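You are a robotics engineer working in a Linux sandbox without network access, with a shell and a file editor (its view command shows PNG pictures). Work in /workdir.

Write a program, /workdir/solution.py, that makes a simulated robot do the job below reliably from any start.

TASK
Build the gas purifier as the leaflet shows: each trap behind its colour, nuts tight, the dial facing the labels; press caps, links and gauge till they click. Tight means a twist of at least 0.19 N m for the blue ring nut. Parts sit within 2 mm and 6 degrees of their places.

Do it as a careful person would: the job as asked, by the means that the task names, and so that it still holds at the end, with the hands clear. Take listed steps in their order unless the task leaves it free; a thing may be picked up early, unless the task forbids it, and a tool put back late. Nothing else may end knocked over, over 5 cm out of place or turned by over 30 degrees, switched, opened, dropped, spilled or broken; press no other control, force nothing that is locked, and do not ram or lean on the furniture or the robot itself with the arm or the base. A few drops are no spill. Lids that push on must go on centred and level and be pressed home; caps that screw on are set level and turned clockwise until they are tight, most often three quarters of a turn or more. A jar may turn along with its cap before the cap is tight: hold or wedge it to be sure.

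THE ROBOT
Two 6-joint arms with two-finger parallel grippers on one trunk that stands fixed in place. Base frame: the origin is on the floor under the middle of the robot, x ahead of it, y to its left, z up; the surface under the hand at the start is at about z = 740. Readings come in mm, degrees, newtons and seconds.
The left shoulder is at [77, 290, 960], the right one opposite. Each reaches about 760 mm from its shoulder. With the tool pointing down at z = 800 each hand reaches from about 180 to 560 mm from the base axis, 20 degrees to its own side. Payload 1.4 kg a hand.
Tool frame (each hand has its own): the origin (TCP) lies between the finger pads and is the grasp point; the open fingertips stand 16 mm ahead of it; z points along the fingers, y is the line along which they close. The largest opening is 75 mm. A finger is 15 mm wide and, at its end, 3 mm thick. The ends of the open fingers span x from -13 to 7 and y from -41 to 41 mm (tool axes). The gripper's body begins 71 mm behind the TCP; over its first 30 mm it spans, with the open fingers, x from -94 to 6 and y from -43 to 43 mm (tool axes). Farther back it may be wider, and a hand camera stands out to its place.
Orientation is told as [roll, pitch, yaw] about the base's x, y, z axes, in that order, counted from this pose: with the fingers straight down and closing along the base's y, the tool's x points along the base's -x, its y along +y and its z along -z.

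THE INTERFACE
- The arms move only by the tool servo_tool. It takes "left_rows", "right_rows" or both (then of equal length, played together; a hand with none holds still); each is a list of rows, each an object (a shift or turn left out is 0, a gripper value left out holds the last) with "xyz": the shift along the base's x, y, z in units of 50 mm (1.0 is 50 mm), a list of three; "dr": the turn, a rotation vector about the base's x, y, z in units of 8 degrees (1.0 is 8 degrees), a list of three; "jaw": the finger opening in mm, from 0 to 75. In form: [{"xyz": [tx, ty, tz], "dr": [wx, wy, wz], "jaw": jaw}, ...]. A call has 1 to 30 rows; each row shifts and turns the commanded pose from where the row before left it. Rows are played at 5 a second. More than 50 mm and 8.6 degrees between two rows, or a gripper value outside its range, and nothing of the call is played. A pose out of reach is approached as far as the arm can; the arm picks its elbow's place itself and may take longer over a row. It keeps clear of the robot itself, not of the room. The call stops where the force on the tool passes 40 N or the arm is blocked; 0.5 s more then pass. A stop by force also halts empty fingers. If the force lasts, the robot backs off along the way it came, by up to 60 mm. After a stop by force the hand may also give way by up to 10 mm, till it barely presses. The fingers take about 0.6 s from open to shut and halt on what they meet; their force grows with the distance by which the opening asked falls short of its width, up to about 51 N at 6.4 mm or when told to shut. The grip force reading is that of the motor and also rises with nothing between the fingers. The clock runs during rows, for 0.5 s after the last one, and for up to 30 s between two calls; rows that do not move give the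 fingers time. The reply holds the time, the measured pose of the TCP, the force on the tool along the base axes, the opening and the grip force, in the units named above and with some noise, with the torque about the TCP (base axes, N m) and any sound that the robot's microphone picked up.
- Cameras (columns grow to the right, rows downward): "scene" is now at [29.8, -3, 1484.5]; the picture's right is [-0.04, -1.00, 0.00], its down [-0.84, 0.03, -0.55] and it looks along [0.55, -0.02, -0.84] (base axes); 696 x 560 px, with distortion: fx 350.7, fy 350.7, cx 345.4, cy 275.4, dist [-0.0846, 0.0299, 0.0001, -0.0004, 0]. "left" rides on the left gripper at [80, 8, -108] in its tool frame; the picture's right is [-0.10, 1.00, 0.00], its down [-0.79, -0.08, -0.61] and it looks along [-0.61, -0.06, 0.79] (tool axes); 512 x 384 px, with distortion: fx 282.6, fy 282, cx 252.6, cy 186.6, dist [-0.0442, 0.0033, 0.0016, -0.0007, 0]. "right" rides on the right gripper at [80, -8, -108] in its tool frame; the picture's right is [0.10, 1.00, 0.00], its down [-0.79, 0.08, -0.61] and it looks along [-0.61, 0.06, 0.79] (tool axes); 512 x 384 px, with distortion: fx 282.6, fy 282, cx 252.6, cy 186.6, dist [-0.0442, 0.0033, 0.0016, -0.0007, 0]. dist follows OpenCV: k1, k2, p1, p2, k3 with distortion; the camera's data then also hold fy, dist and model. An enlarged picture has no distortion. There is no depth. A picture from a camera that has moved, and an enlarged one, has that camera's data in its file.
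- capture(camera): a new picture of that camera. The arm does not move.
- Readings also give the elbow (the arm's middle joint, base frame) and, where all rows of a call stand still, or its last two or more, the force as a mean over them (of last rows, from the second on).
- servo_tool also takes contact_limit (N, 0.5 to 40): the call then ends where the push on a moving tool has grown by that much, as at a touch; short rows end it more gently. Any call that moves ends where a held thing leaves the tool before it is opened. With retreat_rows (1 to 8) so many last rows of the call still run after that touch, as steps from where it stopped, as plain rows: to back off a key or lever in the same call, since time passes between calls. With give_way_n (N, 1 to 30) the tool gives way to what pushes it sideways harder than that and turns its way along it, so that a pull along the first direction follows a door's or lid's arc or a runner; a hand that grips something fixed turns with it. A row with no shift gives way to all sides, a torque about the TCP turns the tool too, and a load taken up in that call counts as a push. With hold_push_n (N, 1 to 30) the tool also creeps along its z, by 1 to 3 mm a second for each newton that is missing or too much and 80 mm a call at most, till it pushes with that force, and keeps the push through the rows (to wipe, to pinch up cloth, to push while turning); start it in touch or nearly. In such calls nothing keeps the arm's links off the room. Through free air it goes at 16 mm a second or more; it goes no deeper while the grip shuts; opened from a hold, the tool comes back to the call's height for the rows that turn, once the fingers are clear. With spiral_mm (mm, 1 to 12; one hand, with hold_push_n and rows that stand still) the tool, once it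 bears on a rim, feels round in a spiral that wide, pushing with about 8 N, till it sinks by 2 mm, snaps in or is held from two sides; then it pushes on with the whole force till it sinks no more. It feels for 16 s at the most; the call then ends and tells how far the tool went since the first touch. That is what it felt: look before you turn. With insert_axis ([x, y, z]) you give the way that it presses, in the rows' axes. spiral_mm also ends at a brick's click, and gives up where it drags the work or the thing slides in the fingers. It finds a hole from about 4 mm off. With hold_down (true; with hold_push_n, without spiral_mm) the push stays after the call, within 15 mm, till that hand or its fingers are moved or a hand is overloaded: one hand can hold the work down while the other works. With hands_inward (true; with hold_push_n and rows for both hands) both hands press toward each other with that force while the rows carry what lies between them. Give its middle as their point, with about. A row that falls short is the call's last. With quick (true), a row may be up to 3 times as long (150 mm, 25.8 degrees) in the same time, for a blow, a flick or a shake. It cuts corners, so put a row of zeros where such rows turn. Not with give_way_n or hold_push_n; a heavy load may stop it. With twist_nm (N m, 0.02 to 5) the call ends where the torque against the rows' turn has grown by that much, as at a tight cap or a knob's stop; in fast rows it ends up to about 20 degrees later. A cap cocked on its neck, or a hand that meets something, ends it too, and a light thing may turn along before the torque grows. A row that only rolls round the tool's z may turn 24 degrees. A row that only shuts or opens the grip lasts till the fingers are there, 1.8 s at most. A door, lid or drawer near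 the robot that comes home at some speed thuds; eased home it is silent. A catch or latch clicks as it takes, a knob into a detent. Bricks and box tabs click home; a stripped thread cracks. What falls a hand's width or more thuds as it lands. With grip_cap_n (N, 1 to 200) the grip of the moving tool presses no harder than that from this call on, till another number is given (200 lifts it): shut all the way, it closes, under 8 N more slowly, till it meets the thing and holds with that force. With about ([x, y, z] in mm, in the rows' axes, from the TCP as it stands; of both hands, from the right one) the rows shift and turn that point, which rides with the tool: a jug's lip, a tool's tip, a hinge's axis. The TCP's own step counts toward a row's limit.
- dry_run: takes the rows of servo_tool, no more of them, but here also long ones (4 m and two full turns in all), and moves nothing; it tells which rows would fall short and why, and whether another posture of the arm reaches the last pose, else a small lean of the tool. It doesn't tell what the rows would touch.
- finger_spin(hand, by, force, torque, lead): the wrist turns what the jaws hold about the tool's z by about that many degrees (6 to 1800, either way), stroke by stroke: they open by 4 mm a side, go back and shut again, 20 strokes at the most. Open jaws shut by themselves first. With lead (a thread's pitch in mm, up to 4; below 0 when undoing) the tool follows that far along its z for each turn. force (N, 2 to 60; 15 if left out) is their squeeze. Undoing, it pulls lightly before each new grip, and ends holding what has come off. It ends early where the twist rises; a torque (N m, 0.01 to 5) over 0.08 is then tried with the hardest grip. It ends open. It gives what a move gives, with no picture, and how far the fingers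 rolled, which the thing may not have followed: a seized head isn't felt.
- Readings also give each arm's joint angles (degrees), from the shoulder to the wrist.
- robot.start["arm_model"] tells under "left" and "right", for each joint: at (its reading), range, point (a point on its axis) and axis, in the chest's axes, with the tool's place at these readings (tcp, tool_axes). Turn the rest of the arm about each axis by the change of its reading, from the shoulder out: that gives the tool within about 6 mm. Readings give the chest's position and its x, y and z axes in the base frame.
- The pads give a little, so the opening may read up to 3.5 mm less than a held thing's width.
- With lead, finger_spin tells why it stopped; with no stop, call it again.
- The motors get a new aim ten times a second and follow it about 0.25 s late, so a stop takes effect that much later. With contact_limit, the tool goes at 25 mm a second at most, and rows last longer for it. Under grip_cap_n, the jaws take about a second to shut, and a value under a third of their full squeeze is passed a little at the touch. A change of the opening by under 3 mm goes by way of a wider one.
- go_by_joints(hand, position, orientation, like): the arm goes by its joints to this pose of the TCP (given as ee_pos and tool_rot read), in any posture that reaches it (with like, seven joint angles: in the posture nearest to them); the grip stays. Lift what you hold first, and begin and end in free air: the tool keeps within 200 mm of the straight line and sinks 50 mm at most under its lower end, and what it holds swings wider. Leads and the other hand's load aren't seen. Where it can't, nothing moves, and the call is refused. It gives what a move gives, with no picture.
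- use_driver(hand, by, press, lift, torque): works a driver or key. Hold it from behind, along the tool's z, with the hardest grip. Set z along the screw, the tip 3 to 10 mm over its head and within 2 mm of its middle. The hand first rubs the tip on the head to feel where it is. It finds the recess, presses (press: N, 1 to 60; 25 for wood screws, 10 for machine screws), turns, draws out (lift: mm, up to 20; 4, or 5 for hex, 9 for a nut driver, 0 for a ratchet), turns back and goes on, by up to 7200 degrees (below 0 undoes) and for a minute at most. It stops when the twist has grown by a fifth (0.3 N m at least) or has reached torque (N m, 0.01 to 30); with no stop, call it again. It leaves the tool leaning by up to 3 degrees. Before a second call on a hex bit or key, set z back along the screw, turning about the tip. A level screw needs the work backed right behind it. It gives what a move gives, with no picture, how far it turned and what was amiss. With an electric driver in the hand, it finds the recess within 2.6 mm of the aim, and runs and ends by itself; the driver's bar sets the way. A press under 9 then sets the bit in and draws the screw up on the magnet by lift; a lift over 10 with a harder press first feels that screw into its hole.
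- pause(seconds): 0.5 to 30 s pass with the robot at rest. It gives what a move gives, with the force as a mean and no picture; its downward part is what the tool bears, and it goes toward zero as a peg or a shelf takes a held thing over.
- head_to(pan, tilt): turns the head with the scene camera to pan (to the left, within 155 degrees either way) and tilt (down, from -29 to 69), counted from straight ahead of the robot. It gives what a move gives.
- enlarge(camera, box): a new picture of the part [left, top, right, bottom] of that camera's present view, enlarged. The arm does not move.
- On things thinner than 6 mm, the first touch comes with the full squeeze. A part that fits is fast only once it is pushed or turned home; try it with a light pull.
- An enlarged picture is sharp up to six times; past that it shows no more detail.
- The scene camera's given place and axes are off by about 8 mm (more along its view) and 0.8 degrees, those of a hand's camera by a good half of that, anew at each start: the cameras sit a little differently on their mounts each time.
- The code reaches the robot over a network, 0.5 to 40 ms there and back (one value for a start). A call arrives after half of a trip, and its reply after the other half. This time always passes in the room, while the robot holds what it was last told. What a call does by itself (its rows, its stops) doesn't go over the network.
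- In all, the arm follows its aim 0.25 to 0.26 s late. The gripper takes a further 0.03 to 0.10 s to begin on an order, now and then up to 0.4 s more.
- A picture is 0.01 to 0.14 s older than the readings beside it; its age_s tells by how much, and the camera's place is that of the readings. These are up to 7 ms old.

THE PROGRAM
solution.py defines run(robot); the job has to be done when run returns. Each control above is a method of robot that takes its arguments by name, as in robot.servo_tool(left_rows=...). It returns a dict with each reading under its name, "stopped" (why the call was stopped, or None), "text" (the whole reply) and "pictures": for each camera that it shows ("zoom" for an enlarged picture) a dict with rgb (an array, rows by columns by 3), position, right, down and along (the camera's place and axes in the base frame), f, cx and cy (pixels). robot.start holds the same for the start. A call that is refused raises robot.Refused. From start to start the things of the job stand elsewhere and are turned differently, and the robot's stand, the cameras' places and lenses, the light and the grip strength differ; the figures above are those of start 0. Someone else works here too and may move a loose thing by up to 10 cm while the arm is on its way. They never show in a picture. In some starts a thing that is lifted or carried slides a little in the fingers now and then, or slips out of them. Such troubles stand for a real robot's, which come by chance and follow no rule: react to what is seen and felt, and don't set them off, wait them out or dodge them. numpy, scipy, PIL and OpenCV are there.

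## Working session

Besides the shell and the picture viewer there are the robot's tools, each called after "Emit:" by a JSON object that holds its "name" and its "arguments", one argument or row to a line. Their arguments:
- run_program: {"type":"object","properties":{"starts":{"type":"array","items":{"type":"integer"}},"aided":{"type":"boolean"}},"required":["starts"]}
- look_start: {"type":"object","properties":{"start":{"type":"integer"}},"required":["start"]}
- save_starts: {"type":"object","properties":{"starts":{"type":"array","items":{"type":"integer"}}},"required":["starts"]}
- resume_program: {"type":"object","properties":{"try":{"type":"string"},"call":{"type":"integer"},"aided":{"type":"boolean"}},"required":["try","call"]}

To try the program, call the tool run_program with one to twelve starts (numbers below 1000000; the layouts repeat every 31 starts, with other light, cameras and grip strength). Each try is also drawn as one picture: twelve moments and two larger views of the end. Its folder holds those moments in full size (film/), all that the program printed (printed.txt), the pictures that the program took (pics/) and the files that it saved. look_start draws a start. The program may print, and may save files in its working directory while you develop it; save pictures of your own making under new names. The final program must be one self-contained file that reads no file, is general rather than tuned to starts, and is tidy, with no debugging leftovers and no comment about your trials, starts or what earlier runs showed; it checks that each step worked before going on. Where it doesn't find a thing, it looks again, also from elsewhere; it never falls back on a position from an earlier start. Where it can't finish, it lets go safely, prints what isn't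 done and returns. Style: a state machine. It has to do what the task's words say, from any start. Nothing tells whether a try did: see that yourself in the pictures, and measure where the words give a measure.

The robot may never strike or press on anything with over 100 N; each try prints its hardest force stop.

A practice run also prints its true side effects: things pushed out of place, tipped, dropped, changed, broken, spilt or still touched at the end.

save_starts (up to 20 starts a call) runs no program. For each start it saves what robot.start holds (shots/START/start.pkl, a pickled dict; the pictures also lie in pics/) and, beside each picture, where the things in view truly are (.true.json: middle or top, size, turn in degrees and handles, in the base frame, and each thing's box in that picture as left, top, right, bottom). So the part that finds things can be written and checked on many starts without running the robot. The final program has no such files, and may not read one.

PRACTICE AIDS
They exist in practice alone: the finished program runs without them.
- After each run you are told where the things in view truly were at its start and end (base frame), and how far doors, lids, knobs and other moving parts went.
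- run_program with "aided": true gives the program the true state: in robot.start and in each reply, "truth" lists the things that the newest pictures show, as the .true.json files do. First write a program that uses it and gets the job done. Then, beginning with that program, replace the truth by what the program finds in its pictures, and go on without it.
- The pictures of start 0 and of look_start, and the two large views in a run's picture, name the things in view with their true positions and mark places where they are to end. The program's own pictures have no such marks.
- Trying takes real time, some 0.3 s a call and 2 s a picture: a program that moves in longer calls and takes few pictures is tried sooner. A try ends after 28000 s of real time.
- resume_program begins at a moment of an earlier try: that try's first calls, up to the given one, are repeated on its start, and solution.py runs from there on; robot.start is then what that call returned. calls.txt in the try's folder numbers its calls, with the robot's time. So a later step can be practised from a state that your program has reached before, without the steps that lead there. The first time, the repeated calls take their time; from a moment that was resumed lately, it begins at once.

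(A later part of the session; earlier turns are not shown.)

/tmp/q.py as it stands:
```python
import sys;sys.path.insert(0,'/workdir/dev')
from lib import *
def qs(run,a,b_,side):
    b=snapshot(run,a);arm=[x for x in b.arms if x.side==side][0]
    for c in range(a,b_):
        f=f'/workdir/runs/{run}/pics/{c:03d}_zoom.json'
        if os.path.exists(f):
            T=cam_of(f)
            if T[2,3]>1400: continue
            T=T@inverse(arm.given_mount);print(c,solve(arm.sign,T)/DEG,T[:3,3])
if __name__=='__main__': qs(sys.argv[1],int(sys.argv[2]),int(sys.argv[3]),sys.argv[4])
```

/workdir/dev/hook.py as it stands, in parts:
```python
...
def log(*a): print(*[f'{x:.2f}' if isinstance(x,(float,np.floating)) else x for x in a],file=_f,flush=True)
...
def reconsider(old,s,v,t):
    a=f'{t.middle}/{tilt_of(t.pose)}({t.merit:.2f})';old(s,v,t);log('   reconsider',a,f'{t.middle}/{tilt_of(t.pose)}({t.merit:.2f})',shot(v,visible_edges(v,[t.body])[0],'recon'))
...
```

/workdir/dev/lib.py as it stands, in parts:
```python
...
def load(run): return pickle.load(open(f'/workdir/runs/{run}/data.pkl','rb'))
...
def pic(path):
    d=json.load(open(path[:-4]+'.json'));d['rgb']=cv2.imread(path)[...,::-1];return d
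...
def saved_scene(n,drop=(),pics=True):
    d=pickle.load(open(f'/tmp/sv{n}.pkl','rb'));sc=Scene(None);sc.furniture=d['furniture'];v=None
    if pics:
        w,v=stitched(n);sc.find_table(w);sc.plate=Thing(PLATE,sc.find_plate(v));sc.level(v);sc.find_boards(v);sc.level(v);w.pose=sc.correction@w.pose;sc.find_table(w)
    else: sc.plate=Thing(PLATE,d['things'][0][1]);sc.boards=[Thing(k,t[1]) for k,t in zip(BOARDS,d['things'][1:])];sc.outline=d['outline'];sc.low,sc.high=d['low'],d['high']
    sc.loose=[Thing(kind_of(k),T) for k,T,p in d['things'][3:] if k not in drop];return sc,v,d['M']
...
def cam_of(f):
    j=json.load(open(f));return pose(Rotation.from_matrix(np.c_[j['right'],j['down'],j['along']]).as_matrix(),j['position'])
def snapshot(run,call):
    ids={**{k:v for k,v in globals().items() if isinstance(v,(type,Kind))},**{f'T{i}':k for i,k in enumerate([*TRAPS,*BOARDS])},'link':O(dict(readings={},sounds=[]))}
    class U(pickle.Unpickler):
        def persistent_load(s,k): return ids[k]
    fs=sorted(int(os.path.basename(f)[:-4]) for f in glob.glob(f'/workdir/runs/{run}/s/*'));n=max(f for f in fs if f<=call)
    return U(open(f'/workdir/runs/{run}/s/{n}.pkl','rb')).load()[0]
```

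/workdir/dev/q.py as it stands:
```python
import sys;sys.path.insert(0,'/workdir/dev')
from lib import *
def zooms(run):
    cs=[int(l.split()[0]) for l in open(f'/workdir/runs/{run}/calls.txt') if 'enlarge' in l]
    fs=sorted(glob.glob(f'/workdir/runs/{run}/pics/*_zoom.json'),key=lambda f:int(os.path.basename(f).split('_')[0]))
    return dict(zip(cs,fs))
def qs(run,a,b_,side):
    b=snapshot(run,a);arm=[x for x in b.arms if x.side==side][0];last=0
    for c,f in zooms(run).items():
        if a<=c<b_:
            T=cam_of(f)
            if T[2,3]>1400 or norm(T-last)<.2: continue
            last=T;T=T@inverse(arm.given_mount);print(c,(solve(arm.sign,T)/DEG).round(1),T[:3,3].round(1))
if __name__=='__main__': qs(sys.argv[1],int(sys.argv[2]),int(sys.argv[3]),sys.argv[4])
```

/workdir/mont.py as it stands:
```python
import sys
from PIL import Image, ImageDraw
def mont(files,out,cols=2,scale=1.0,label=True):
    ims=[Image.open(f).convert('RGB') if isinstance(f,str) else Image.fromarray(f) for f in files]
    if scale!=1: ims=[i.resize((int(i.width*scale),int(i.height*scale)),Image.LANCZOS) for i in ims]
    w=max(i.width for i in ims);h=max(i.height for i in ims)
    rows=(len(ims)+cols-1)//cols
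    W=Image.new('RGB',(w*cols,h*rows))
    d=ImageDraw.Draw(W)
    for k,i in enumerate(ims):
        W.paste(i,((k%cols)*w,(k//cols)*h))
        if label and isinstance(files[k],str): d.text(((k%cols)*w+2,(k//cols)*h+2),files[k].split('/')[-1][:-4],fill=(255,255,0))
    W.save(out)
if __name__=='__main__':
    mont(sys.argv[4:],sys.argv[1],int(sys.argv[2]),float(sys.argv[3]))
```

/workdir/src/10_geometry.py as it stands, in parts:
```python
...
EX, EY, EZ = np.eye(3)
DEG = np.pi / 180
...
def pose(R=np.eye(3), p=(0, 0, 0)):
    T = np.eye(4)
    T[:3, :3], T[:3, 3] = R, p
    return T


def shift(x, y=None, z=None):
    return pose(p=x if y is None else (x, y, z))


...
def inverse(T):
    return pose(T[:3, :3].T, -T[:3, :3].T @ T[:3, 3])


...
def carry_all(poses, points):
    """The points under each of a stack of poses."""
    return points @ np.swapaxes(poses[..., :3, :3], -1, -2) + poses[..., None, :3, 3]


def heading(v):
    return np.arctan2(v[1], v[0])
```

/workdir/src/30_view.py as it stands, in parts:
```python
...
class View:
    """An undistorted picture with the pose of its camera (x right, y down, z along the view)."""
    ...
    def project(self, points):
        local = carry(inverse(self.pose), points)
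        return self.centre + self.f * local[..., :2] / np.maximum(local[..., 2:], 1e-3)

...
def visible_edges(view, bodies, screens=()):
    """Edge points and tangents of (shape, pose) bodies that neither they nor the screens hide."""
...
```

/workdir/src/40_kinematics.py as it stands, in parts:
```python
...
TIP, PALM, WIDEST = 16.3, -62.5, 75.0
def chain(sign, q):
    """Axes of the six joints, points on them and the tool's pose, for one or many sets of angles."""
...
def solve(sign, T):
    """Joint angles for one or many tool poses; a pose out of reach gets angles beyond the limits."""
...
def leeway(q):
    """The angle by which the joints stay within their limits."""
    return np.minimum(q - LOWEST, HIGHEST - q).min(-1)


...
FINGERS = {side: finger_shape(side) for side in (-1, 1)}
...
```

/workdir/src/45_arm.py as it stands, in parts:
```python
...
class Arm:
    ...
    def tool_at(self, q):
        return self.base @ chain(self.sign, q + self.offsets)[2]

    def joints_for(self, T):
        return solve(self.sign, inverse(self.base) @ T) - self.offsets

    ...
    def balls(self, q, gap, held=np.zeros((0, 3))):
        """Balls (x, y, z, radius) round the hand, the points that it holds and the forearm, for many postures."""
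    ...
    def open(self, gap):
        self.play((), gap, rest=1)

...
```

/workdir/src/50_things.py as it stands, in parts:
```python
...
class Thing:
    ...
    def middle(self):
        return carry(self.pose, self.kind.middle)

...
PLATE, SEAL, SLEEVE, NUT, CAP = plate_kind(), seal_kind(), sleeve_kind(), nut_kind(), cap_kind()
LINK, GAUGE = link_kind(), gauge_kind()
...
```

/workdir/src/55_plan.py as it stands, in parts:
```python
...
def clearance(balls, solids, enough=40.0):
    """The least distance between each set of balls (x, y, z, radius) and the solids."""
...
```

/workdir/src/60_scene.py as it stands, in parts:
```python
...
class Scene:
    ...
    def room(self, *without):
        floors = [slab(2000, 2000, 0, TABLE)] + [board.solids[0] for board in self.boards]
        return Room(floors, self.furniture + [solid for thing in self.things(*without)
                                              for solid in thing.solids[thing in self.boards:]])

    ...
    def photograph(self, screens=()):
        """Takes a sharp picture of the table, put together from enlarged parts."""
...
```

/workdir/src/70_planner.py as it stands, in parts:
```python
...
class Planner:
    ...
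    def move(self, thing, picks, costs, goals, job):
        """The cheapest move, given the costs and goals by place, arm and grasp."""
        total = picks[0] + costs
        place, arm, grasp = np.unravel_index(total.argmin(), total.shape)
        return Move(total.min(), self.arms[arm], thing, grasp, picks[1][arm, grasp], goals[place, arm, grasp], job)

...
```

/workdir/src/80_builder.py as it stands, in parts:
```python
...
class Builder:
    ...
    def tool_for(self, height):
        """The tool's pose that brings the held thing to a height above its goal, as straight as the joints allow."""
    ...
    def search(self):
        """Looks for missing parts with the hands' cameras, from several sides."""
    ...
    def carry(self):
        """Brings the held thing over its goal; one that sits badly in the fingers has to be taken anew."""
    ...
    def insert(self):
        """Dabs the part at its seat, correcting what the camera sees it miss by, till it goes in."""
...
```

```bash
cd /workdir && cat > /tmp/a.py <<'E'
import sys;sys.path.insert(0,'dev')
from lib import *
for r in sorted(glob.glob('runs/034_*')):
    out=[]
    for f in sorted(glob.glob(r+'/d/*.pkl')):
        d=pickle.load(open(f,'rb'))
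        if d['kind']=='seal' and d['who']=='approach': z=d['T'][2,3];first=1
        if d['kind']=='seal' and d['who']=='see_load' and first:
            first=0;G=inverse(d['T'])@d['tool'];t=carry(G,[(7,0,TIP),(-4,0,TIP)]);out.append(f"{f[-7:-4]} z{z-740:.0f} p{np.degrees(np.arccos(-G[2,2])):.0f} tip{t[:,2].min():.1f}")
    print(r[-2:],' | '.join(out))
E
python3 /tmp/a.py; ./R 034_start32 55 76 3;./R 034_start32 135 150 3; grep -h HOME runs/034*/log.txt | sed 's/  */ /g'
```

```text
32 016 z14 p16 tip0.6 | 050 z-0 p23 tip0.7 | 062 z15 p24 tip-0.4 | 072 z-0 p30 tip0.2 | 084 z15 p31 tip-1.3 | 094 z-0 p30 tip1.8
33 016 z14 p16 tip0.5 | 071 z15 p23 tip0.1 | 126 z-1 p30 tip0.7 | 135 z15 p2 tip1.1 | 144 z-1 p0 tip1.0
34 018 z15 p24 tip-1.5 | 028 z-0 p30 tip0.9 | 041 z14 p5 tip-1.1 | 051 z-1 p8 tip1.1 | 062 z14 p1 tip0.5
37 016 z15 p16 tip-0.0 | 025 z15 p9 tip-0.6 | 035 z-0 p1 tip1.1 | 050 z15 p1 tip1.1
41 040 z15 p2 tip0.9 | 049 z15 p8 tip0.7 | 061 z15 p24 tip0.5 | 092 z-0 p0 tip0.7
53 016 z14 p23 tip-0.6 | 053 z-1 p15 tip3.0 | 069 z14 p8 tip0.4 | 082 z14 p7 tip-0.6 | 092 z-1 p1 tip1.6
MOVE seal left cost5.6 g6 [468 471 757] p16>16 seat [600 163 768] 
 #14 absorb 0.60/977 [-1.4 1.1 -0.3][0.6 0.4 0.1]
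 #15 approach 0.78/133 [0.3 0.3 0.1][-0 -0.1 -0]
GRASP c64
 gap 33.80
CARRY c68
 #16 see_load 0.72/113 [-1 0.7 0.6][-3.8 0.5 -1]
 miss [-1.6 -2.3 33.8][-3.5 0.6 -1.1] #17 0.72/114 F [0.7 -0.3 0.7] true[-0.9 0.7 0.7]4
INSERT c73
 miss [-1.1 2.5 11][0.1 0.5 -0.7] #18 0.68/115 F [-2.3 0.3 0.5] true[-0.4 0.1 0.5]1
 miss [0.8 -2 10.3][0.1 0.1 -1.1] #19 0.65/115 F [1.3 -0.5 2.7] true[-0.3 0.5 0.2]0
 miss [0.7 -0.2 9.8][-0 0.2 -0.7] #20 0.68/115 F [0.8 -0.2 4.4] true[-0.2 -0.2 -0.3]0
SETBACK INSERT the seal does not go in
 plate 0.80 #39
MOVE seal left cost7.2 g6 [600 164 779] p16>16 seat [600 163 768] 
CARRY c147
 #40 see_load 0.71/115 [0.2 -0.1 -0.2][-0.1 -0.1 -0]
 miss [-3 -4.1 30.3][-0.1 0.3 -1.2] #41 0.71/115 F [2 -0.7 0.5] true[-0.6 0.8 0.2]1
SETBACK CARRY the seal sits badly in the fingers
 HOME cap left 12 [0.2 0.1 0.5]
 HOME cap left 13 [-0.1 0.4 0.2]
 HOME cap right 14 [ 0.5 0.4 -0.1]
 HOME link left 49 [ 0.4 1.1 -0.7]
 HOME link right 45 [ 0.3 -0.2 -0.6]
 HOME gauge left 154 [0.1 0.5 0.2]
 HOME cap left 13 [-0.2 0.2 -0.2]
 HOME cap left 12 [-0.2 0.4 0.1]
 HOME cap left 9 [ 0.2 -0.1 0.5]
 HOME link right 63 [ 0.6 0.6 -1.2]
 HOME link right 56 [ 0.4 0.4 -0.2]
 HOME cap left 10 [-0.3 0.2 -0.2]
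 HOME cap left 11 [-0. -0. -0.4]
 HOME cap right 12 [-0.1 0.1 -0.8]
 HOME cap left 10 [ 0. -0. 0.2]
 HOME cap right 10 [-0.4 0.2 -0.6]
 HOME cap right 9 [ 0.7 -0.2 0.2]
 HOME link left 28 [-0.1 0.1 0.6]
 HOME cap right 12 [-0.2 -0.4 0.4]
 HOME cap right 12 [ 0.2 -0.2 0.1]
 HOME cap right 10 [ 0.1 -0.1 0.7]
 HOME link left 38 [ 0.1 0.4 -1.5]
```

```bash
cd /workdir && grep -n "^MOVE cap\|^INSERT" runs/034_start34/log.txt | grep -A1 cap | head -3; ./L 034_start34 | awk '/^MOVE cap/{n++} n==1' | sed 's/ fix0[^ ]*//;s/\. / /g' | cut -c1-110 | sed -n '1p;8,31p';  ./L 034_start32 | awk '/^MOVE cap/{n++} n==1||n==2' | grep "MOVE\|miss" | sed 's/ fix0[^ ]*//;s/\. / /g' | cut -c1-110 | head -24
```

```text
373:MOVE cap left cost3.9 g13 [348.  58. 747.] p31>31 seat [631. 145. 859.] 
382:INSERT c1543 t1672
398:MOVE cap left cost3.2 g12 [535. -75. 747.] p24>24 seat [549. 126. 859.] 
MOVE cap left cost3.9 g13 [348 58 747.] p31>31 seat [631 145 859.] 
 #186 see_load 0.86/92 [0.1 0.3 -0.6][0.2 -0.4 0.2]
 miss [-2.3 -0.8 28.6][0 0.1 0.2] #187 0.86/90 F [-2.3 0.5 -0.9] true[-0.9 0.2 0.9]0
INSERT c1543 t1672
 miss [-0.7 2.9 9.6][0.1 0.5 0.3] #188 0.92/90 F [1.8 -0.6 -0.2] true[-0.6 0.5 -0.1]0
 miss [1.4 -1.2 7.1][-0 -0 0.3] #189 0.91/90 F [3.2 -0.5 2.8] true[-0.6 0.6 0.4]0
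 miss [0.4 -1.1 7.2][-0.1 -0.5 0.2] #190 0.91/90 F [1.9 -0.8 1.7] true[-0.6 0.5 0.3]1
 miss [-1.5 0.1 2.1][0 0.1 0.1] #191 0.86/90 F [1.9 -1.1 -0.3] true[-0.7 0.3 0.4]0
PRESS c1555 t1684
 ! heard: snap
 miss [-0.2 -0.2 0.2][-0.1 -0.4 0.2] #192 0.83/90 F [-1.1 0.1 4.9] true[0 0.6 0.3]0
 HOME cap left 13 [-0.2 0.2 -0.2]
RELEASE c1559 t1687
CHECK c1563 t1692
 #193 absorb 0.59/364 [0.7 -0.1 1.4][-0.1 -0.3 0.]
 #194 check 0.73/130 [-0 -0 0.7][-0.1 0.1 0.]
LOOK c1566 t1692
 plate 0.56 #195
CHOOSE c1575 t1696
MOVE cap left cost2.9 g12 [445 -54 747.] p24>24 seat [600 162 859.] 
 miss [0.5 -2.8 30.][-0.4 0.1 -0.6] #204 0.80/99 F [-1.3 0.1 -0.7] true[-1.6 -1.2 0.5]0
 miss [-0.4 3.2 10.][0.3 0.6 0.1] #205 0.83/99 F [2.5 -0.6 0.7] true[-1.6 -1.1 0.5]1
 miss [1.1 -1.5 7.6][-0 -0 -0.] #206 0.82/98 F [1.3 -0.4 0.] true[-1.2 -0.5 -0.1]0
 miss [1.1 -0.7 6.6][-0.2 -0.2 -0.1] #207 0.82/98 F [2 0 0.2] true[-1.1 -1.3 -0.1]0
 miss [-0.5 -0.4 8.6][-0.1 -0.5 -0.] #208 0.82/99 F [1.4 -0.5 2.4] true[-1.5 -0.6 -0.1]1
 miss [0.2 -0.1 6.8][-0.3 -0.7 -0.2] #209 0.81/98 F [2.8 -0.1 0.7] true[-1.1 -0.9 -0.3]1
 miss [-2.3 0.9 8.7][-0.3 -0.4 -0.2] #210 0.80/98 F [1.7 0.1 1.3] true[-1.7 -0.9 -0.2]1
 miss [-0.2 -0.1 8.3][-0.2 -0.9 0.] #211 0.82/98 F [-0.9 0.6 0.9] true[-1.8 -0.8 0.2]1
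 miss [-2.1 1.4 8.7][-0.4 -0.5 -0.2] #212 0.81/98 F [3.6 -0.4 2.5] true[-0.8 -0.4 -0.2]1
 miss [0.8 0.9 7.4][-0.1 -0.3 0.1] #213 0.80/98 F [2.8 -0.2 1.8] true[-1.8 -0.9 0.1]1
 miss [-3.2 1.1 8.8][-0.1 -0.5 0.1] #214 0.81/98 F [1.9 -0.5 2.5] true[-1.7 -1.1 -0.3]1
 miss [-2.1 1.2 8.6][-0.3 -0.4 -0.] #215 0.81/98 F [1.2 -0.6 2.8] true[-0.9 -1.2 -0.1]1
 miss [1.6 0.4 7.1][-0.1 -0.2 -0.2] #216 0.81/98 F [0.9 -0.1 1.7] true[-1.6 -0.4 0.4]0
 miss [-1.1 0.2 8.7][-0.3 -0.5 -0.] #217 0.80/98 F [2 -1.3 2.6] true[-0.9 -1.2 -0.2]1
 miss [0.4 0.3 5.9][-0.1 0.1 0.] #218 0.79/98 F [1.6 -0.7 0.5] true[-1.5 -0.2 -0.4]0
 miss [1.3 -0 6.7][-0.2 0.1 0.1] #219 0.81/98 F [2.3 -0.9 0.1] true[-1.3 -1 -0.2]0
 miss [1.9 -0.1 7.1][-0.2 -0 0.1] #220 0.82/98 F [2.3 -0.3 1.] true[-0.9 -0.9 0.4]0
 miss [0.9 -0.1 2.3][-0.1 0.4 0.1] #221 0.80/98 F [2.6 0.1 1.5] true[-1 -0.9 0.2]0
 miss [0.5 0.1 -0.1][-0.3 -0 0.] #222 0.79/98 F [1.6 -0.2 4.4] true[-1.5 -1.1 0.6]0
MOVE cap right cost5.5 g10 [560 -294 755.] p8>8 table [360 80 740.] 
 miss [2.6 0.3 21.3][-0.3 -0 0.1] #229 0.83/102 F [-0.2 0.8 0.1] true[-0.2 -1.2 -1.6]1
 miss [-1.1 -0.3 4.7][-0.2 -0 0.1] #230 0.76/102 F [0 -0.5 0.1] true[-0.4 -0.6 -2.]1
 miss [0.4 -1.1 1.][0.1 -0 -0.] #231 0.81/102 F [-0.8 0.3 4.] true[0 -0.8 -1.3]0
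```

```bash
cd /workdir && ./L 034_start32 | awk '/^MOVE link/{n++} n>=1' | grep -v "^ #.*absorb\|^LOOK\|^CHOOSE\|^RELEASE\|^RECOVER\|^CHECK\|^APPROACH" | sed 's/ fix0[^ ]*//;s/\. / /g;s/ t[0-9]*$//' | awk '/^MOVE gauge/{g=1} g' | cut -c1-130 | head -90
```

```text
MOVE gauge right cost5.4 g31 [689 -200 760.] p41>15 table [400 80 740.] 
 reconsider [689.3 -199.7 759.5]/56(0.38) [668.1 -194.3 772.3]/20(0.30) #289
 plate 0.50 #290
MOVE gauge right cost4.4 g34 [668 -194 772.] p35>16 table [400 80 740.] 
 #292 approach 0.27/142 [-1.2 0.3 1.][-0.6 -0.2 -2.]
GRASP c1708
 gap 20.20
CARRY c1712
 #293 see_load 0.37/110 [-1 0.8 -0.9][-4.5 1.1 -2.8]
 #294 see_load 0.42/114 [0.6 0 0.9][-8.7 9 -1.3]
 miss [-6.3 -12.9 18.6][-14.4 10.2 -4.2] #295 0.45/123 F [-0.7 -2.3 -0.9] 
SET_DOWN c1718
 miss [-6 -3.7 3.3][-0.8 1 0.2] #296 0.46/125 F [0 0.1 0.7] 
 miss [-1.1 -2.1 -0.5][0.8 -1 -0.] #297 0.43/125 F [-0.3 -0.2 3.4] 
 plate 0.50 -gauge(0.02) +gauge[361 56 771.]/0(0.49) #298
MOVE gauge left cost1.8 g31 [361 56 771.] p15>15 seat [544 187 762.] 
 #300 approach 0.39/171 [7.3 0 -0.2][-0.7 -0.6 1.]
GRASP c1744
SETBACK GRASP the fingers missed the gauge
 plate 0.50 #301
MOVE gauge left cost2.4 g31 [362 55 771.] p15>15 seat [544 187 762.] 
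 #303 approach 0.38/171 [6.5 -0.5 -0.9][-0.6 -0.4 1.3]
GRASP c1767
 ! STOP stopped in row 2 (left hand): the held thing left the tool; the commanded pose is now the measured one
SETBACK GRASP stopped in row 2 (left hand): the held thing left the tool; the commanded p
 plate 0.50 #304
MOVE gauge left cost3.0 g31 [369 50 771.] p15>15 seat [544 187 762.] 
 #306 approach 0.38/171 [5.8 -0.5 -0.2][-0.4 -0.5 1.]
GRASP c1789
SETBACK GRASP the fingers missed the gauge
 plate 0.50 #307
MOVE gauge left cost3.1 g30 [375 47 771.] p28>28 seat [544 187 762.] 
 #309 approach 0.32/171 [10.2 -0.4 0.7][0 0 0.7]
GRASP c1810
 gap 19.40
CARRY c1814
 #310 see_load 0.36/78 [-0.7 5.3 -0.8][1.5 -2.3 0.]
 #311 see_load 0.47/48 [-1.9 -6.5 -1.7][-29 -5.9 -4.5]
 miss [1.2 -19.9 29.7][-26.1 -6.8 -5.3] #312 0.45/74 F [-2.2 -0.5 -0.9] 
INSERT c1821
 ! STOP stopped in row 3 (left hand): the held thing left the tool; the commanded pose is now the measured one
SETBACK INSERT stopped in row 3 (left hand): the held thing left the tool; the commanded p
 plate 0.43 +gauge[512 175 772.]/90(0.33) #313
MOVE gauge left cost9.2 g48 [512 175 772.] p0>0 table [431 240 752.] 
 reconsider [512.4 174.8 771.7]/90(0.33) [514.1 175.4 769.4]/89(0.36) #315
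 #316 approach 0.54/141 [0 -0.3 -0.5][-0.5 -0.4 -0.2]
GRASP c1841
 gap 38.70
CARRY c1845
 #317 see_load 0.64/111 [0.1 0 -0.][-0.5 -0 1.3]
 miss [1.2 -4.2 21.][-0.6 -0.4 0.7] #318 0.65/103 F [0.2 -0.5 0.6] 
SET_DOWN c1850
 miss [-1.2 0.7 5.3][0.2 0.3 0.1] #319 0.68/104 F [0 0 0.] 
 miss [-0.7 -1.2 -2.6][-0.6 -0.3 0.1] #320 0.61/103 F [0.7 -0.7 2.8] 
 plate 0.50 #321
MOVE gauge left cost5.8 g143 [397 239 752.] p42>48 table [400 240 740.] 
 reconsider [396.8 239.1 752.]/90(0.47) [400.8 241.8 743.9]/90(0.18) #323
 #324 approach 0.03/134 [-1.8 -1.2 -0.9][-0.8 -0.9 0.6]
SETBACK APPROACH the gauge is not where it was
 plate 0.50 +gauge[392 148 752.]/90(0.47) #325
MOVE gauge right cost6.2 g177 [392 148 752.] p42>48 table [400 160 740.] 
 reconsider [392.2 148.3 752.]/90(0.47) [392.1 148.3 752.]/90(0.48) #327
 #328 approach 0.71/123 [-0.5 -0.5 -0.3][-4 2.6 1.]
GRASP c1895
 gap 39.20
CARRY c1899
 #329 see_load 0.61/107 [-2.3 -1.9 -0.5][1.2 0.9 0.]
 miss [-3 -3.3 17.8][0.1 1.6 0.2] #330 0.58/122 F [0.3 0.3 0.1] 
SET_DOWN c1904
 miss [-2.1 -4 0.8][-0.7 0.8 0.3] #331 0.63/135 F [-0.6 -0.5 -0.2] 
 miss [-0.4 0.6 0.3][1 -0.5 0.] #332 0.56/136 F [-0.5 0.2 1.8] 
 plate 0.50 -gauge(0.00) +gauge[361 115 751.]/91(0.39) #333
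MOVE gauge left cost6.0 g155 [361 115 751.] p37>54 table [400 80 740.] 
 reconsider [361.2 115 751.4]/91(0.39) [368.8 109.9 751.2]/88(0.54) #335
 plate 0.49 #336
MOVE gauge left cost5.8 g154 [369 110 751.] p40>49 seat [544 187 762.] 
 #338 approach 0.78/198 [-0.2 -0.2 -0.2][-0.6 1 0.6]
GRASP c1945
 gap 39.10
CARRY c1949
 #339 see_load 0.55/175 [0.1 0.3 -2.1][0.3 1 1.8]
 miss [-7.5 1.2 27.4][1 2.1 1.7] #340 0.53/178 F [-0.7 -0.1 -1.] 
INSERT c1954
 miss [-3.2 3.4 10.8][0 -0 -0.1] #341 0.56/178 F [-0.3 0.8 -0.3] 
 miss [0.8 -0.6 8.6][0.3 0.2 0.3] #342 0.55/167 F [-1.6 0.8 4.1] 
 miss [-0.1 -0 3.4][0.3 0.3 0.2] #343 0.58/162 F [0.8 0.9 0.3] 
PRESS c1963
 ! heard: snap
 miss [0.3 -0 0.5][0.1 -0.4 0.2] #344 0.56/155 F [-0.3 0.9 7.2] 
 HOME gauge left 154 [0.1 0.5 0.2]
```

```bash
cd /workdir && ./V 034_start32 4 300 289 292 293 294 297 0.3,0.55,0.6,1 298 0,0,1,1 300 309 310 323 324 335
```

```text
(no output)
```

View /tmp/a.jpg

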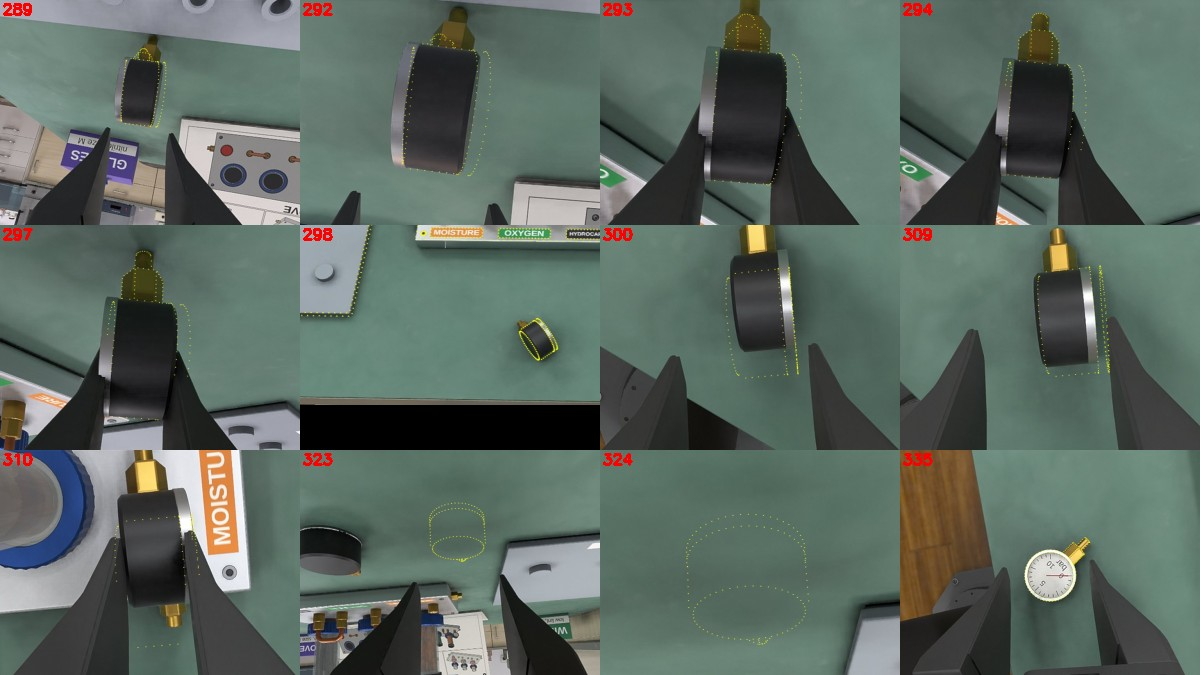

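```bash
cd /workdir && ./L 034_start34 | grep -v "^ #.*absorb\|^LOOK\|^CHOOSE\|^RELEASE\|^RECOVER\|^CHECK\|^APPROACH\|^GRASP\|^CARRY" | sed 's/ fix0[^ ]*//;s/\. / /g;s/ t[0-9]*$//' | awk '/^MOVE gauge/{g=1} g' | cut -c1-120 | head -70
```

```text
MOVE gauge right cost1.7 g9 [522 -222 779.] p12>0 table [380 -40 740.] 
 reconsider [522.1 -221.7 779.]/12(0.60) [522.1 -221.6 779.]/12(0.60) #256
 #257 approach 0.76/111 [-0.4 0.2 0.6][-0 0 0.2]
 gap 19.90
 #258 see_load 0.64/89 [-0.2 -0.6 0.7][0.6 -0.8 0.7]
 miss [-0.7 0.8 22.6][0.7 -0.9 0.9] #259 0.68/82 F [1.6 -0.3 0.1] 
SET_DOWN c1825
 miss [-0.1 -0.7 4.8][-0.2 -0.1 0.] #260 0.67/80 F [-0.1 -0.1 0.5] 
 miss [0.3 -1.8 0.6][-0 0.2 -0.1] #261 0.69/81 F [0.4 0.2 4.5] 
 plate 0.50 -gauge(0.00) +gauge[434 -76 771.]/0(0.44) #262
MOVE gauge right cost1.9 g147 [434 -76 771.] p0>0 table [380 -40 740.] 
 #264 approach 0.25/165 [1.9 -0 -1.6][-0 -0 -1.3]
SETBACK GRASP the fingers missed the gauge
 plate 0.50 #265
MOVE gauge right cost2.0 g148 [433 -78 771.] p8>8 table [380 -40 740.] 
 #267 approach 0.24/173 [-0.1 1.9 -2.][0 -0 -1.3]
SETBACK APPROACH the gauge is not where it was
 plate 0.50 +gauge[433 -79 771.]/0(0.45) #268
MOVE gauge left cost2.1 g32 [433 -79 771.] p0>0 table [380 -40 740.] 
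 #270 approach 0.23/113 [4.3 -6.8 0.2][-0 -0 1.6]
SETBACK APPROACH the gauge is not where it was
 plate 0.50 +gauge[433 -79 771.]/0(0.46) #271
MOVE gauge right cost2.1 g32 [433 -79 771.] p0>0 table [380 -40 740.] 
 #273 approach 0.34/96 [3.6 -10.9 -1.7][-0.1 -0.1 0.8]
SETBACK GRASP the fingers missed the gauge
 plate 0.49 -gauge(0.05) +gauge[432 -77 771.]/0(0.44) #274
MOVE gauge left cost2.1 g10 [432 -77 771.] p8>8 table [380 -40 740.] 
 #276 approach 0.14/107 [-2.7 5.5 -0.7][0 0.1 2.4]
SETBACK APPROACH the gauge is not where it was
 plate 0.50 +gauge[432 -77 771.]/0(0.45) #277
MOVE gauge right cost2.2 g33 [432 -77 771.] p8>8 table [380 -40 740.] 
 #279 approach 0.26/110 [5.6 -6.1 0.4][0.2 0.1 0.9]
SETBACK GRASP the fingers missed the gauge
 plate 0.49 #280
END cpu 80.69 MB 196
```

```bash
cd /workdir && ls /tmp/sv*.pkl | wc -l; cat dev/s4.py | head -30; cat > /tmp/a.py <<'E'
import sys;sys.path.insert(0,'dev')
from lib import *
ims=[]
for n in range(31):
    sc,v,M=saved_scene(n)
    for t in sc.loose:
        if t.kind is GAUGE:
            P=visible_edges(v,[t.body])[0];c=v.project(t.middle).astype(int);x,y=np.clip(c-60,0,v.size-120)
            im=cv2.resize(v.rgb[y:y+120,x:x+120],None,fx=1.5,fy=1.5,interpolation=cv2.INTER_CUBIC)
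            for u,w in (v.project(P[::2])-(x,y)+.5)*1.5-.5: cv2.circle(im,(int(u*16),int(w*16)),6,(255,255,0),-1,cv2.LINE_AA,4)
            cv2.putText(im,f'{n} t{np.degrees(np.arccos(t.pose[2,2])):.0f} z{t.middle[2]-740:.0f} {t.merit:.2f}',(2,12),0,.45,(255,0,0),1);cv2.putText(im,f'{t.middle[0]:.0f},{t.middle[1]:.0f}',(2,175),0,.45,(255,0,0),1);ims.append(im)
mont(ims,'/tmp/a.png',8)
E
time python3 /tmp/a.py
```

```text
31
from lib import *
import time
def one(n):
    w,v=stitched(n);t0=time.process_time();sc=Scene(None);sc.find_table(w)
    sc.plate=Thing(PLATE,sc.find_plate(v));sc.level(v);sc.find_boards(v)
    sc.level(v);w.pose=sc.correction@w.pose;sc.find_table(w);sc.find_furniture(w);t1=time.process_time();sc.search(v)
    tr=[(kind_of(t['name']),np.array(t['centre']),t['tilt']) for t in truth_of(n)];off=tr[0][1]-sc.plate.middle;off[2]=0;pairs=[]
    for k,c,tilt in tr[1:]:
        t=min([t for t in sc.loose if t.kind is k],key=lambda t:norm(t.middle+off-c),default=None);pairs.append((k,c,tilt,t))
    good=[(c,t.middle) for k,c,_,t in pairs if t and norm(t.middle+off-c)<20];A,B=(np.array([g[i] for g in good]) for i in(0,1));a,b=((X[:,0]+1j*X[:,1]) for X in(A,B));r=np.sum((a-a.mean())*np.conj(b-b.mean()));M=shift(*A.mean(0)[:2],0)@spin(EZ,np.angle(r))@shift(*-B.mean(0)[:2],0)
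    out=f'{n} e{np.median(norm(carry(M,B)-A,axis=1)):.1f} '+' '.join('MISSING '+k.name for k in sc.missing())
    for k,c,tilt,t in pairs:
        if t and norm(carry(M,t.middle)-c)>25: out+=f' LOST {k.name}';continue
        if t and (norm(carry(M,t.middle)-c)>4 or abs(np.arccos(min(t.pose[2,2],1))/DEG-tilt)>5): out+=f' BAD {k.name} {(carry(M,t.middle)-c).round().astype(int)} {np.arccos(min(t.pose[2,2],1))/DEG:.0f}/{tilt} m{t.merit:.2f}'
    out+=' |'+''.join(f' {t.kind.name[0]}{t.merit*100:.0f}'+(f'/{np.arccos(t.pose[2,2])/DEG:.0f}' if t.pose[2,2]<.999 else '') for t in sc.loose if not t.upright or t.merit<.3)
    im=draw(v,visible_edges(v,sc.landmarks())[0],k=1)
    for T,hx,hy,*_ in sc.furniture: draw(v,np.linspace((T[0,3]-hx,T[1,3]-hy,740),(T[0,3]-hx,T[1,3]+hy,740),20),(255,0,0),im,1)
    cv2.imwrite(f'/tmp/sv{n}.jpg',im[...,::-1]);pickle.dump(dict(outline=sc.outline,low=sc.low,high=sc.high,furniture=sc.furniture,M=M,things=[(t.kind.name,t.pose,v.project(t.middle)) for t in sc.things()]),open(f'/tmp/sv{n}.pkl','wb'))
    return out
if __name__=='__main__':
    import multiprocessing as mp
    cv2.setNumThreads(1)
    with mp.Pool(2) as p:
        for o in p.imap(one,[int(a) for a in sys.argv[1:]] or range(31)): print(o,flush=True)Traceback (most recent call last):
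  File "/tmp/a.py", line 5, in <module>
    sc,v,M=saved_scene(n)
           ~~~~~~~~~~~^^^
  File "/workdir/dev/lib.py", line 105, in saved_scene
    w,v=stitched(n);sc.find_table(w);sc.plate=Thing(PLATE,sc.find_plate(v));sc.level(v);sc.find_boards(v);sc.level(v);w.pose=sc.correction@w.pose;sc.find_table(w)
        ~~~~~~~~^^^
  File "/workdir/dev/lib.py", line 95, in stitched
    vs=[View(p) for p in survey_pics(n)];w=vs[0];k=f/w.f;R=w.pose[:3,:3]
                                           ~~^^^
IndexError: list index out of range

real	0m0.704s
user	0m0.390s
sys	0m0.121s
```

View /tmp/a.png

```text
The path /tmp/a.png does not exist. Please provide a valid path.
```

```bash
cd /workdir && for d in runs/01[0789]_*; do echo -n "${d##*/}:$(ls $d/pics 2>/dev/null| wc -l) "; done; ls /tmp/sv*.jpg | wc -l; df -h /workdir | tail -1
```

```text
010_start0:0 017_start1:0 017_start10:0 017_start2:0 017_start3:0 017_start4:0 017_start5:0 017_start6:0 017_start7:0 017_start8:0 017_start9:0 018_start11:0 018_start12:0 018_start13:0 018_start14:0 018_start15:0 018_start16:0 018_start17:0 018_start18:0 018_start19:0 018_start20:0 019_start21:0 019_start22:0 019_start23:0 019_start24:0 019_start25:0 019_start26:0 019_start27:0 019_start28:0 019_start29:0 019_start30:0 31
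/dev/vda        252G  4.8G   77G   6% /
```

```bash
cd /workdir && mkdir -p sv && cp /tmp/sv*.pkl /tmp/sv*.jpg sv/ && cat > /tmp/a.py <<'E'
import sys;sys.path.insert(0,'dev')
from lib import *
ims=[]
for n in range(31):
    d=pickle.load(open(f'/tmp/sv{n}.pkl','rb'));I=cv2.imread(f'/tmp/sv{n}.jpg')[...,::-1]
    for k,T,c in d['things']:
        if k=='gauge':
            t=Thing(GAUGE,T);x,y=np.clip(c.astype(int)-55,0,np.array(I.shape[1::-1])-110)
            im=cv2.resize(I[y:y+110,x:x+110],None,fx=1.5,fy=1.5,interpolation=cv2.INTER_CUBIC)
            cv2.putText(im,f'{n} t{np.degrees(np.arccos(t.pose[2,2])):.0f} z{t.middle[2]-740:.0f}',(2,12),0,.45,(255,0,0),1);cv2.putText(im,f'{t.middle[0]:.0f},{t.middle[1]:.0f}',(2,160),0,.45,(255,0,0),1);ims.append(im)
mont(ims,'/tmp/a.png',8)
E
python3 /tmp/a.py
```

```text
(no output)
```

View /tmp/a.png

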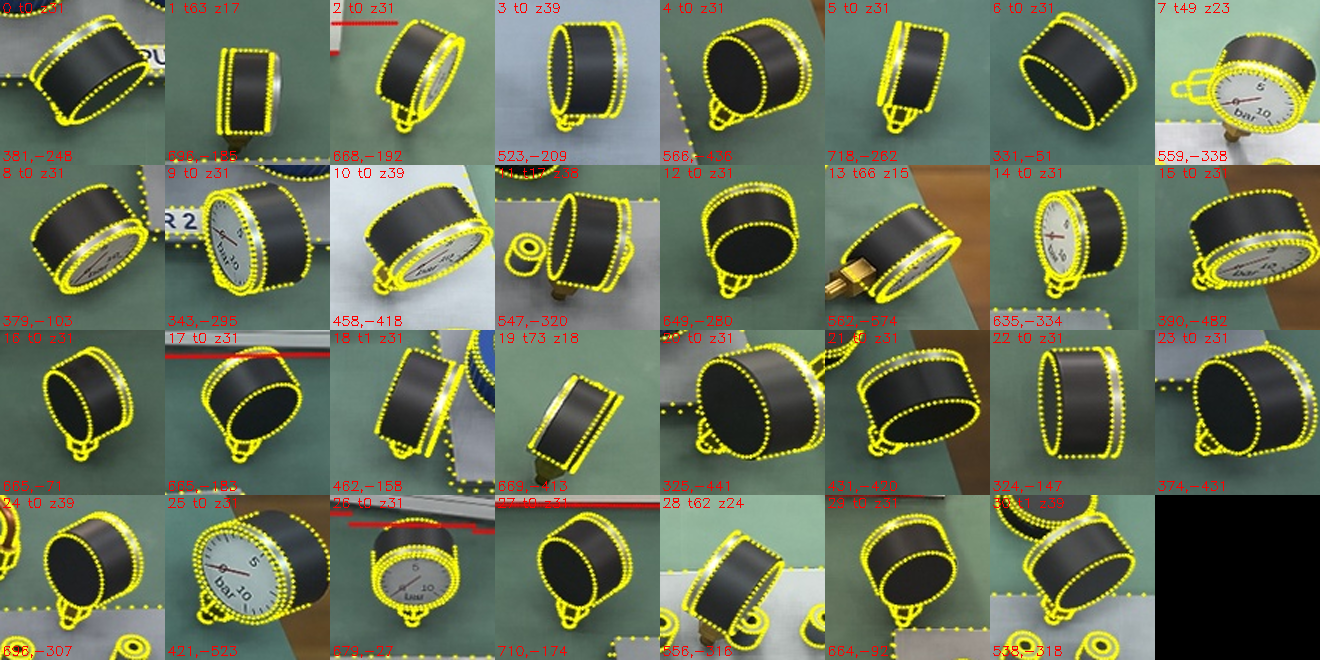

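```bash
cd /workdir && cat >> dev/lib.py <<'E'
def zooms(run):
    cs=[int(l.split()[0]) for l in open(f'/workdir/runs/{run}/calls.txt') if 'enlarge' in l]
    fs=sorted(glob.glob(f'/workdir/runs/{run}/pics/*_zoom.png'),key=lambda f:int(os.path.basename(f).split('_')[0]))
    return dict(zip(cs,fs))
class Replay:
    def __init__(s,run,call): s.z=zooms(run);s.c=call;s.readings={};s.sounds=[]
    def zoom(s,*a): s.c=min(c for c in s.z if c>s.c and cam_of(s.z[c][:-4]+'.json')[2,3]>1400) if s.c+1 not in s.z else s.c+1;return View(pic(s.z[s.c]))
def looks(run): return [int(l.split()[1][1:]) for l in open(f'/workdir/runs/{run}/log.txt') if l.startswith('LOOK')]
def head_at(run,call):
    """builder before the LOOK at or before call, with that LOOK's picture"""
    c=max(x for x in looks(run) if x<=call);b=snapshot(run,c);b.scene.link=Replay(run,c);b.scene.photograph();b.scene.link=Replay(run,c);return b
def call_of(run,n):
    for l in open(f'/workdir/runs/{run}/log.txt'):
        if l[0].isupper() and len(l.split())>1 and l.split()[1][0]=='c' and l.split()[1][1:].isdigit(): c=int(l.split()[1][1:])
        if f'#{n} ' in l or l.rstrip().endswith(f'#{n}'): return c
def dview(run,n):
    d=pickle.load(open(f'/workdir/runs/{run}/d/{n:03d}.pkl','rb'));R=d['pose'][:3,:3]
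    v=View(dict(rgb=cv2.imdecode(d['png'],1),f=d['f'],cx=d['centre'][0],cy=d['centre'][1],position=d['pose'][:3,3],right=R[:,0],down=R[:,1],along=R[:,2]))
    v.screens=[(FINGERS[s],d['tool']@shift(0,s*d['gap']/2,0)) for s in FINGERS];return v,d
def wide_before(run,n):
    """the hand's full picture taken at the same place as d/n"""
    v,d=dview(run,n);z=zooms(run);c=min(k for k in z if k>call_of(run,n));w=View(pic(z[c]));w.pose,w.screens=v.pose,v.screens;return w
E
sed -i '/^def zooms/,/return dict(zip(cs,fs))/d' dev/q.py; sed -i "s/T=cam_of(f)/T=cam_of(f[:-4]+'.json')/" dev/q.py
cat > dev/g1.py <<'E'
from lib import *
import time
def desc(t): return f'{t.middle.round()} t{np.degrees(np.arccos(min(t.pose[2,2],1))):.0f} h{np.degrees(heading(t.pose[:,1])):.0f} m{t.merit:.2f}'
def cut(v,t,half):
    c=v.project(t.middle).astype(int);x,y=np.clip(c-half,0,v.size-2*half);k=100/half
    im=cv2.resize(v.rgb[y:y+2*half,x:x+2*half],(200,200),interpolation=cv2.INTER_CUBIC)
    for u,w in (v.project(visible_edges(v,[t.body])[0])-(x,y)+.5)*k-.5: cv2.circle(im,(int(u*16),int(w*16)),6,(255,255,0),-1,cv2.LINE_AA,4)
    return im
if __name__=='__main__':
  ims=[]
  for run,n in [('034_start32',x) for x in(292,300,309,316,328,338)]+[('034_start34',x) for x in(257,264,270)]:
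    b=head_at(run,call_of(run,n));sc=b.scene;sc.loose=[t for t in sc.loose if t.kind is not GAUGE];sc.held=[];t0=time.time();sc.search(sc.view)
    g=[t for t in sc.loose if t.kind is GAUGE]
    if not g: print(run,n,'none');continue
    t=g[0];a=desc(t);ims.append(cut(sc.view,t,55));w=wide_before(run,n);t1=time.time();sc.reconsider(w,t);print(run,n,a,'->',desc(t),f'{t1-t0:.1f} {time.time()-t1:.1f}');ims.append(cut(w,t,90))
  mont(ims,'/tmp/a.png',6)
E
cd dev; python3 g1.py
```

```text
034_start32 292 [ 690. -202.  759.] t58 h80 m0.36 -> [ 664. -192.  772.] t3 h-100 m0.32 3.1 0.9
034_start32 300 [361.  56. 771.] t0 h127 m0.49 -> [379.  64. 757.] t65 h128 m0.43 1.8 0.9
034_start32 309 [392.  57. 755.] t66 h140 m0.44 -> [389.  57. 762.] t65 h140 m0.37 1.8 0.8
034_start32 316 none
034_start32 328 [392. 148. 752.] t90 h-152 m0.47 -> [393. 148. 752.] t91 h179 m0.49 1.9 1.0
034_start32 338 [358. 115. 751.] t90 h-24 m0.39 -> [369. 110. 751.] t88 h-157 m0.48 3.2 0.8
034_start34 257 [ 523. -222.  779.] t17 h91 m0.58 -> [ 523. -222.  779.] t17 h91 m0.57 1.6 0.8
034_start34 264 [434. -76. 771.] t0 h-32 m0.45 -> [453. -70. 754.] t64 h-31 m0.35 1.6 0.8
034_start34 270 [433. -79. 771.] t0 h-31 m0.45 -> [440. -91. 758.] t81 h-31 m0.38 1.7 0.9
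```

```bash
cd /workdir && ./R 034_start37 1380 1450 4 | head -30; ls runs/034_start37/v | grep -n head | tail -8 | head -3 | tr '\n' ' '
```

```text
 plate 0.54 #202
MOVE link left cost7.6 g24 [623 20 760] p36>36 table [320 180 740] 
 #203 absorb 0.62/676 [-0.9 -1.7 1.7][-0.3 -0.4 -0]
 reconsider [622.5 20.1 760]/0(0.29) [623.2 19.8 758.4]/2(0.25) #204
 #205 approach 0.66/96 [0.1 0.1 -0.1][-0.1 0.4 -0.2]
GRASP c1397
 gap 6.10
CARRY c1402
 #206 see_load 0.67/82 [2.5 0.5 0.6][-1.8 0.7 0.2]
 miss [18.2 -3.5 26.3][-2.5 -3.1 -0.4] #207 0.72/71 F [0.5 -0.4 1.8] 
SET_DOWN c1407
 miss [23.3 -4.6 18.2][-1.2 -4.8 0.5] #208 0.71/70 F [-0.4 0 2.6] 
 miss [13.6 -2.2 38][0.4 1.7 0.4] #209 0.70/70 F [-0.8 0.5 3.2] 
 ! heard: thud
 plate 0.54 -link(0.00) MISSING link #210
INSPECT c1426
 #211 absorb 0.56/2692 [1.9 0.4 3.2][-0.1 -0.5 -0.2]
 #212 absorb 0.58/2522 [-0.4 -0.5 -0.2][-0.1 0 -0.1]
 plate 0.54 MISSING link #213
SEARCH c1443
 #214 absorb 0.06/2043 [-0.2 1.4 1.1][0.1 -0.1 0.3]
 #215 absorb 0.67/1144 [3.1 -1.1 3.5][0.2 0 0]
 #216 absorb 0.61/1898 [-2.4 1 -1.4][-0.1 0 0.2]
 #217 absorb 0.57/2265 [-0.4 -1.3 -1.6][0 0.1 -0]
 #218 absorb 0.47/2394 [-0.6 7.1 -0.4][-0 -0.4 0.1]
 #219 absorb 0.70/354 [0 -1.2 -0.7][-0.2 0 -0.4]
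 #220 absorb 0.59/660 [6.7 1.9 6.3][0 -1.2 0]
 #221 absorb 0.83/86 [-2.1 -0.4 -1.7][-0.4 0.7 -0]
 #222 absorb 0.28/1474 [3.6 -0 1.7][1.2 -0.3 0]
 #223 absorb 0.54/2548 [1.3 4.5 5][-0.2 -0.1 0.5]
261:261_look_head.jpg 278:278_look_head.jpg 281:281_look_head.jpg 
```

```bash
cd /workdir && python3 dev/q.py 034_start37 1402 1416 left; cat > /tmp/a.py <<'E'
import sys;sys.path.insert(0,'dev')
from lib import *
import re,collections
D=load('035_start9')
Q=[];bad=[];K=[]
for key,Ts,t in D:
    m=re.search(r'fall short: row ([\d, ]+) \(row (\d+): ([^;]*); short by ([\d.]+)',t)
    rows=[int(x) for x in m[1].split(',')] if m else []
    for i,T in enumerate(Ts):
        q=solve(1,T)
        if leeway(q)>2*DEG and not(rows and rows[0]==1): Q.append(q);bad.append(i+1 in rows);K.append((key,int(T[0,3])))
Q=np.array(Q);bad=np.array(bad)
fold=69+12*(1-np.cos(Q[:,5]))-(Q[:,2]+.42*Q[:,3])/DEG
sel=fold>2;Q=Q[sel];bad=bad[sel];K=[k for k,s in zip(K,sel) if s];T=chain(1,Q)[2]
def gap(p,T):
    X,Z,rc,rb,rt,cx,cz,bx,bz,by,rw=p
    B=np.array([(cx,0,cz,rc),(bx,by,bz,rb),(bx,-by,bz,rb),(0,0,0,rt),(-44,0,-166,rw)]);P=carry_all(T,B[:,:3]);x,z=P[...,0]-X,P[...,2]-Z
    return (np.hypot(np.maximum(x,0),np.maximum(z,0))+np.minimum(np.maximum(x,z),0)-B[:,3])
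def loss(p):
    g=gap(p,T).min(1);return 6*np.maximum(g[bad]+2,0).sum()+np.maximum(-g[~bad],0).sum()
from scipy.optimize import minimize
best=None;rng=np.random.default_rng(0)
for i in range(12):
    p0=np.array([130,870,40,40,40,85,-114,-44,-85,40,45])+rng.normal(0,12,11);r=minimize(loss,p0,method='Powell')
    if best is None or r.fun<best.fun: best=r
p=best.x;g=gap(p,T).min(1);print(best.fun,p.round(),((g>0)&bad).sum(),((g<=0)&~bad).sum(),np.sort(g[~bad])[:8]);pickle.dump(p,open('/tmp/p.pkl','wb'))
for q in ([30.7,19,70.8,3,-37.7,-87],[19,-5.8,63.1,13.6,-7.7,10.3]): print(gap(p,chain(1,np.radians([q]))[2]))
E
python3 /tmp/a.py
```

```text
1405 [-12.5  45.4   2.7  62.4 -23.6  -1.8] [334.2 170.1 806.7]
1409 [-13.   45.3   3.7  59.6 -22.5  -3.6] [337.4 168.3 799.8]
1412 [-13.   48.5  -3.   69.9 -22.2  -3.7] [333.2 169.8 816.3]
158.5234628945948 [ 163.  850.   12.   63.   43.   98. -107.  -47.  -72.  -16.   36.] 0 26 [-14.   -14.   -14.   -14.   -14.   -13.44 -13.44 -11.75]
[[122.88  13.26 -14.03  57.61  19.69]]
[[ 12.29  67.78  63.69  60.82 119.48]]
```

```bash
cd /workdir && ./V 034_start37 3 420 207 209 0.15,0.1,0.65,1 210; cat > /tmp/a.py <<'E'
import sys;sys.path.insert(0,'dev')
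from lib import *
b=snapshot('034_start37',1403);a=b.move.arm;room=b.scene.room()
print([(t.kind.name,t.middle.round()) for t in b.scene.fitted if t.kind is CAP])
for q in [a.joints_for(b.tool_for(0))]+list(np.radians([[-12.5,45.4,2.7,62.4,-23.6,-1.8],[-13,45.3,3.7,59.6,-22.5,-3.6],[-13,48.5,-3,69.9,-22.2,-3.7]])):
    B=a.balls(q,6);c=clearance(B[:,None],room.solids,99);i=c.argmin();T=a.tool_at(q)
    print((q/DEG).round(),c[i].round(),B[i].round(),carry(inverse(T),B[i,:3]).round(),[carry(inverse(T),t.middle+7*EZ).round() for t in b.scene.fitted if t.kind is CAP][:3])
E
python3 /tmp/a.py
```

```text
[('cap', array([532., 189., 865.])), ('cap', array([531., 105., 865.])), ('cap', array([530.,  21., 865.]))]
[-13.  50.   3.  61. -24.  -2.] 21.0 [431. 217. 797.  18.] [-80.  30. -70.] [array([-137.,  -22., -173.]), array([-150., -101., -148.]), array([-164., -180., -123.])]
[-12.  45.   3.  62. -24.  -2.] 42.0 [440. 217. 913.  43.] [ -44.    0. -145.] [array([-148.,  -10., -144.]), array([-162.,  -89., -118.]), array([-176., -167.,  -92.])]
[-13.  45.   4.  60. -22.  -4.] 39.0 [441. 216. 821.  18.] [-80.  30. -70.] [array([-146.,  -10., -146.]), array([-158.,  -89., -121.]), array([-171., -169.,  -97.])]
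[-13.  48.  -3.  70. -22.  -4.] 36.0 [448. 213. 916.  43.] [ -44.    0. -145.] [array([-141.,  -11., -147.]), array([-152.,  -91., -125.]), array([-163., -171., -103.])]
```

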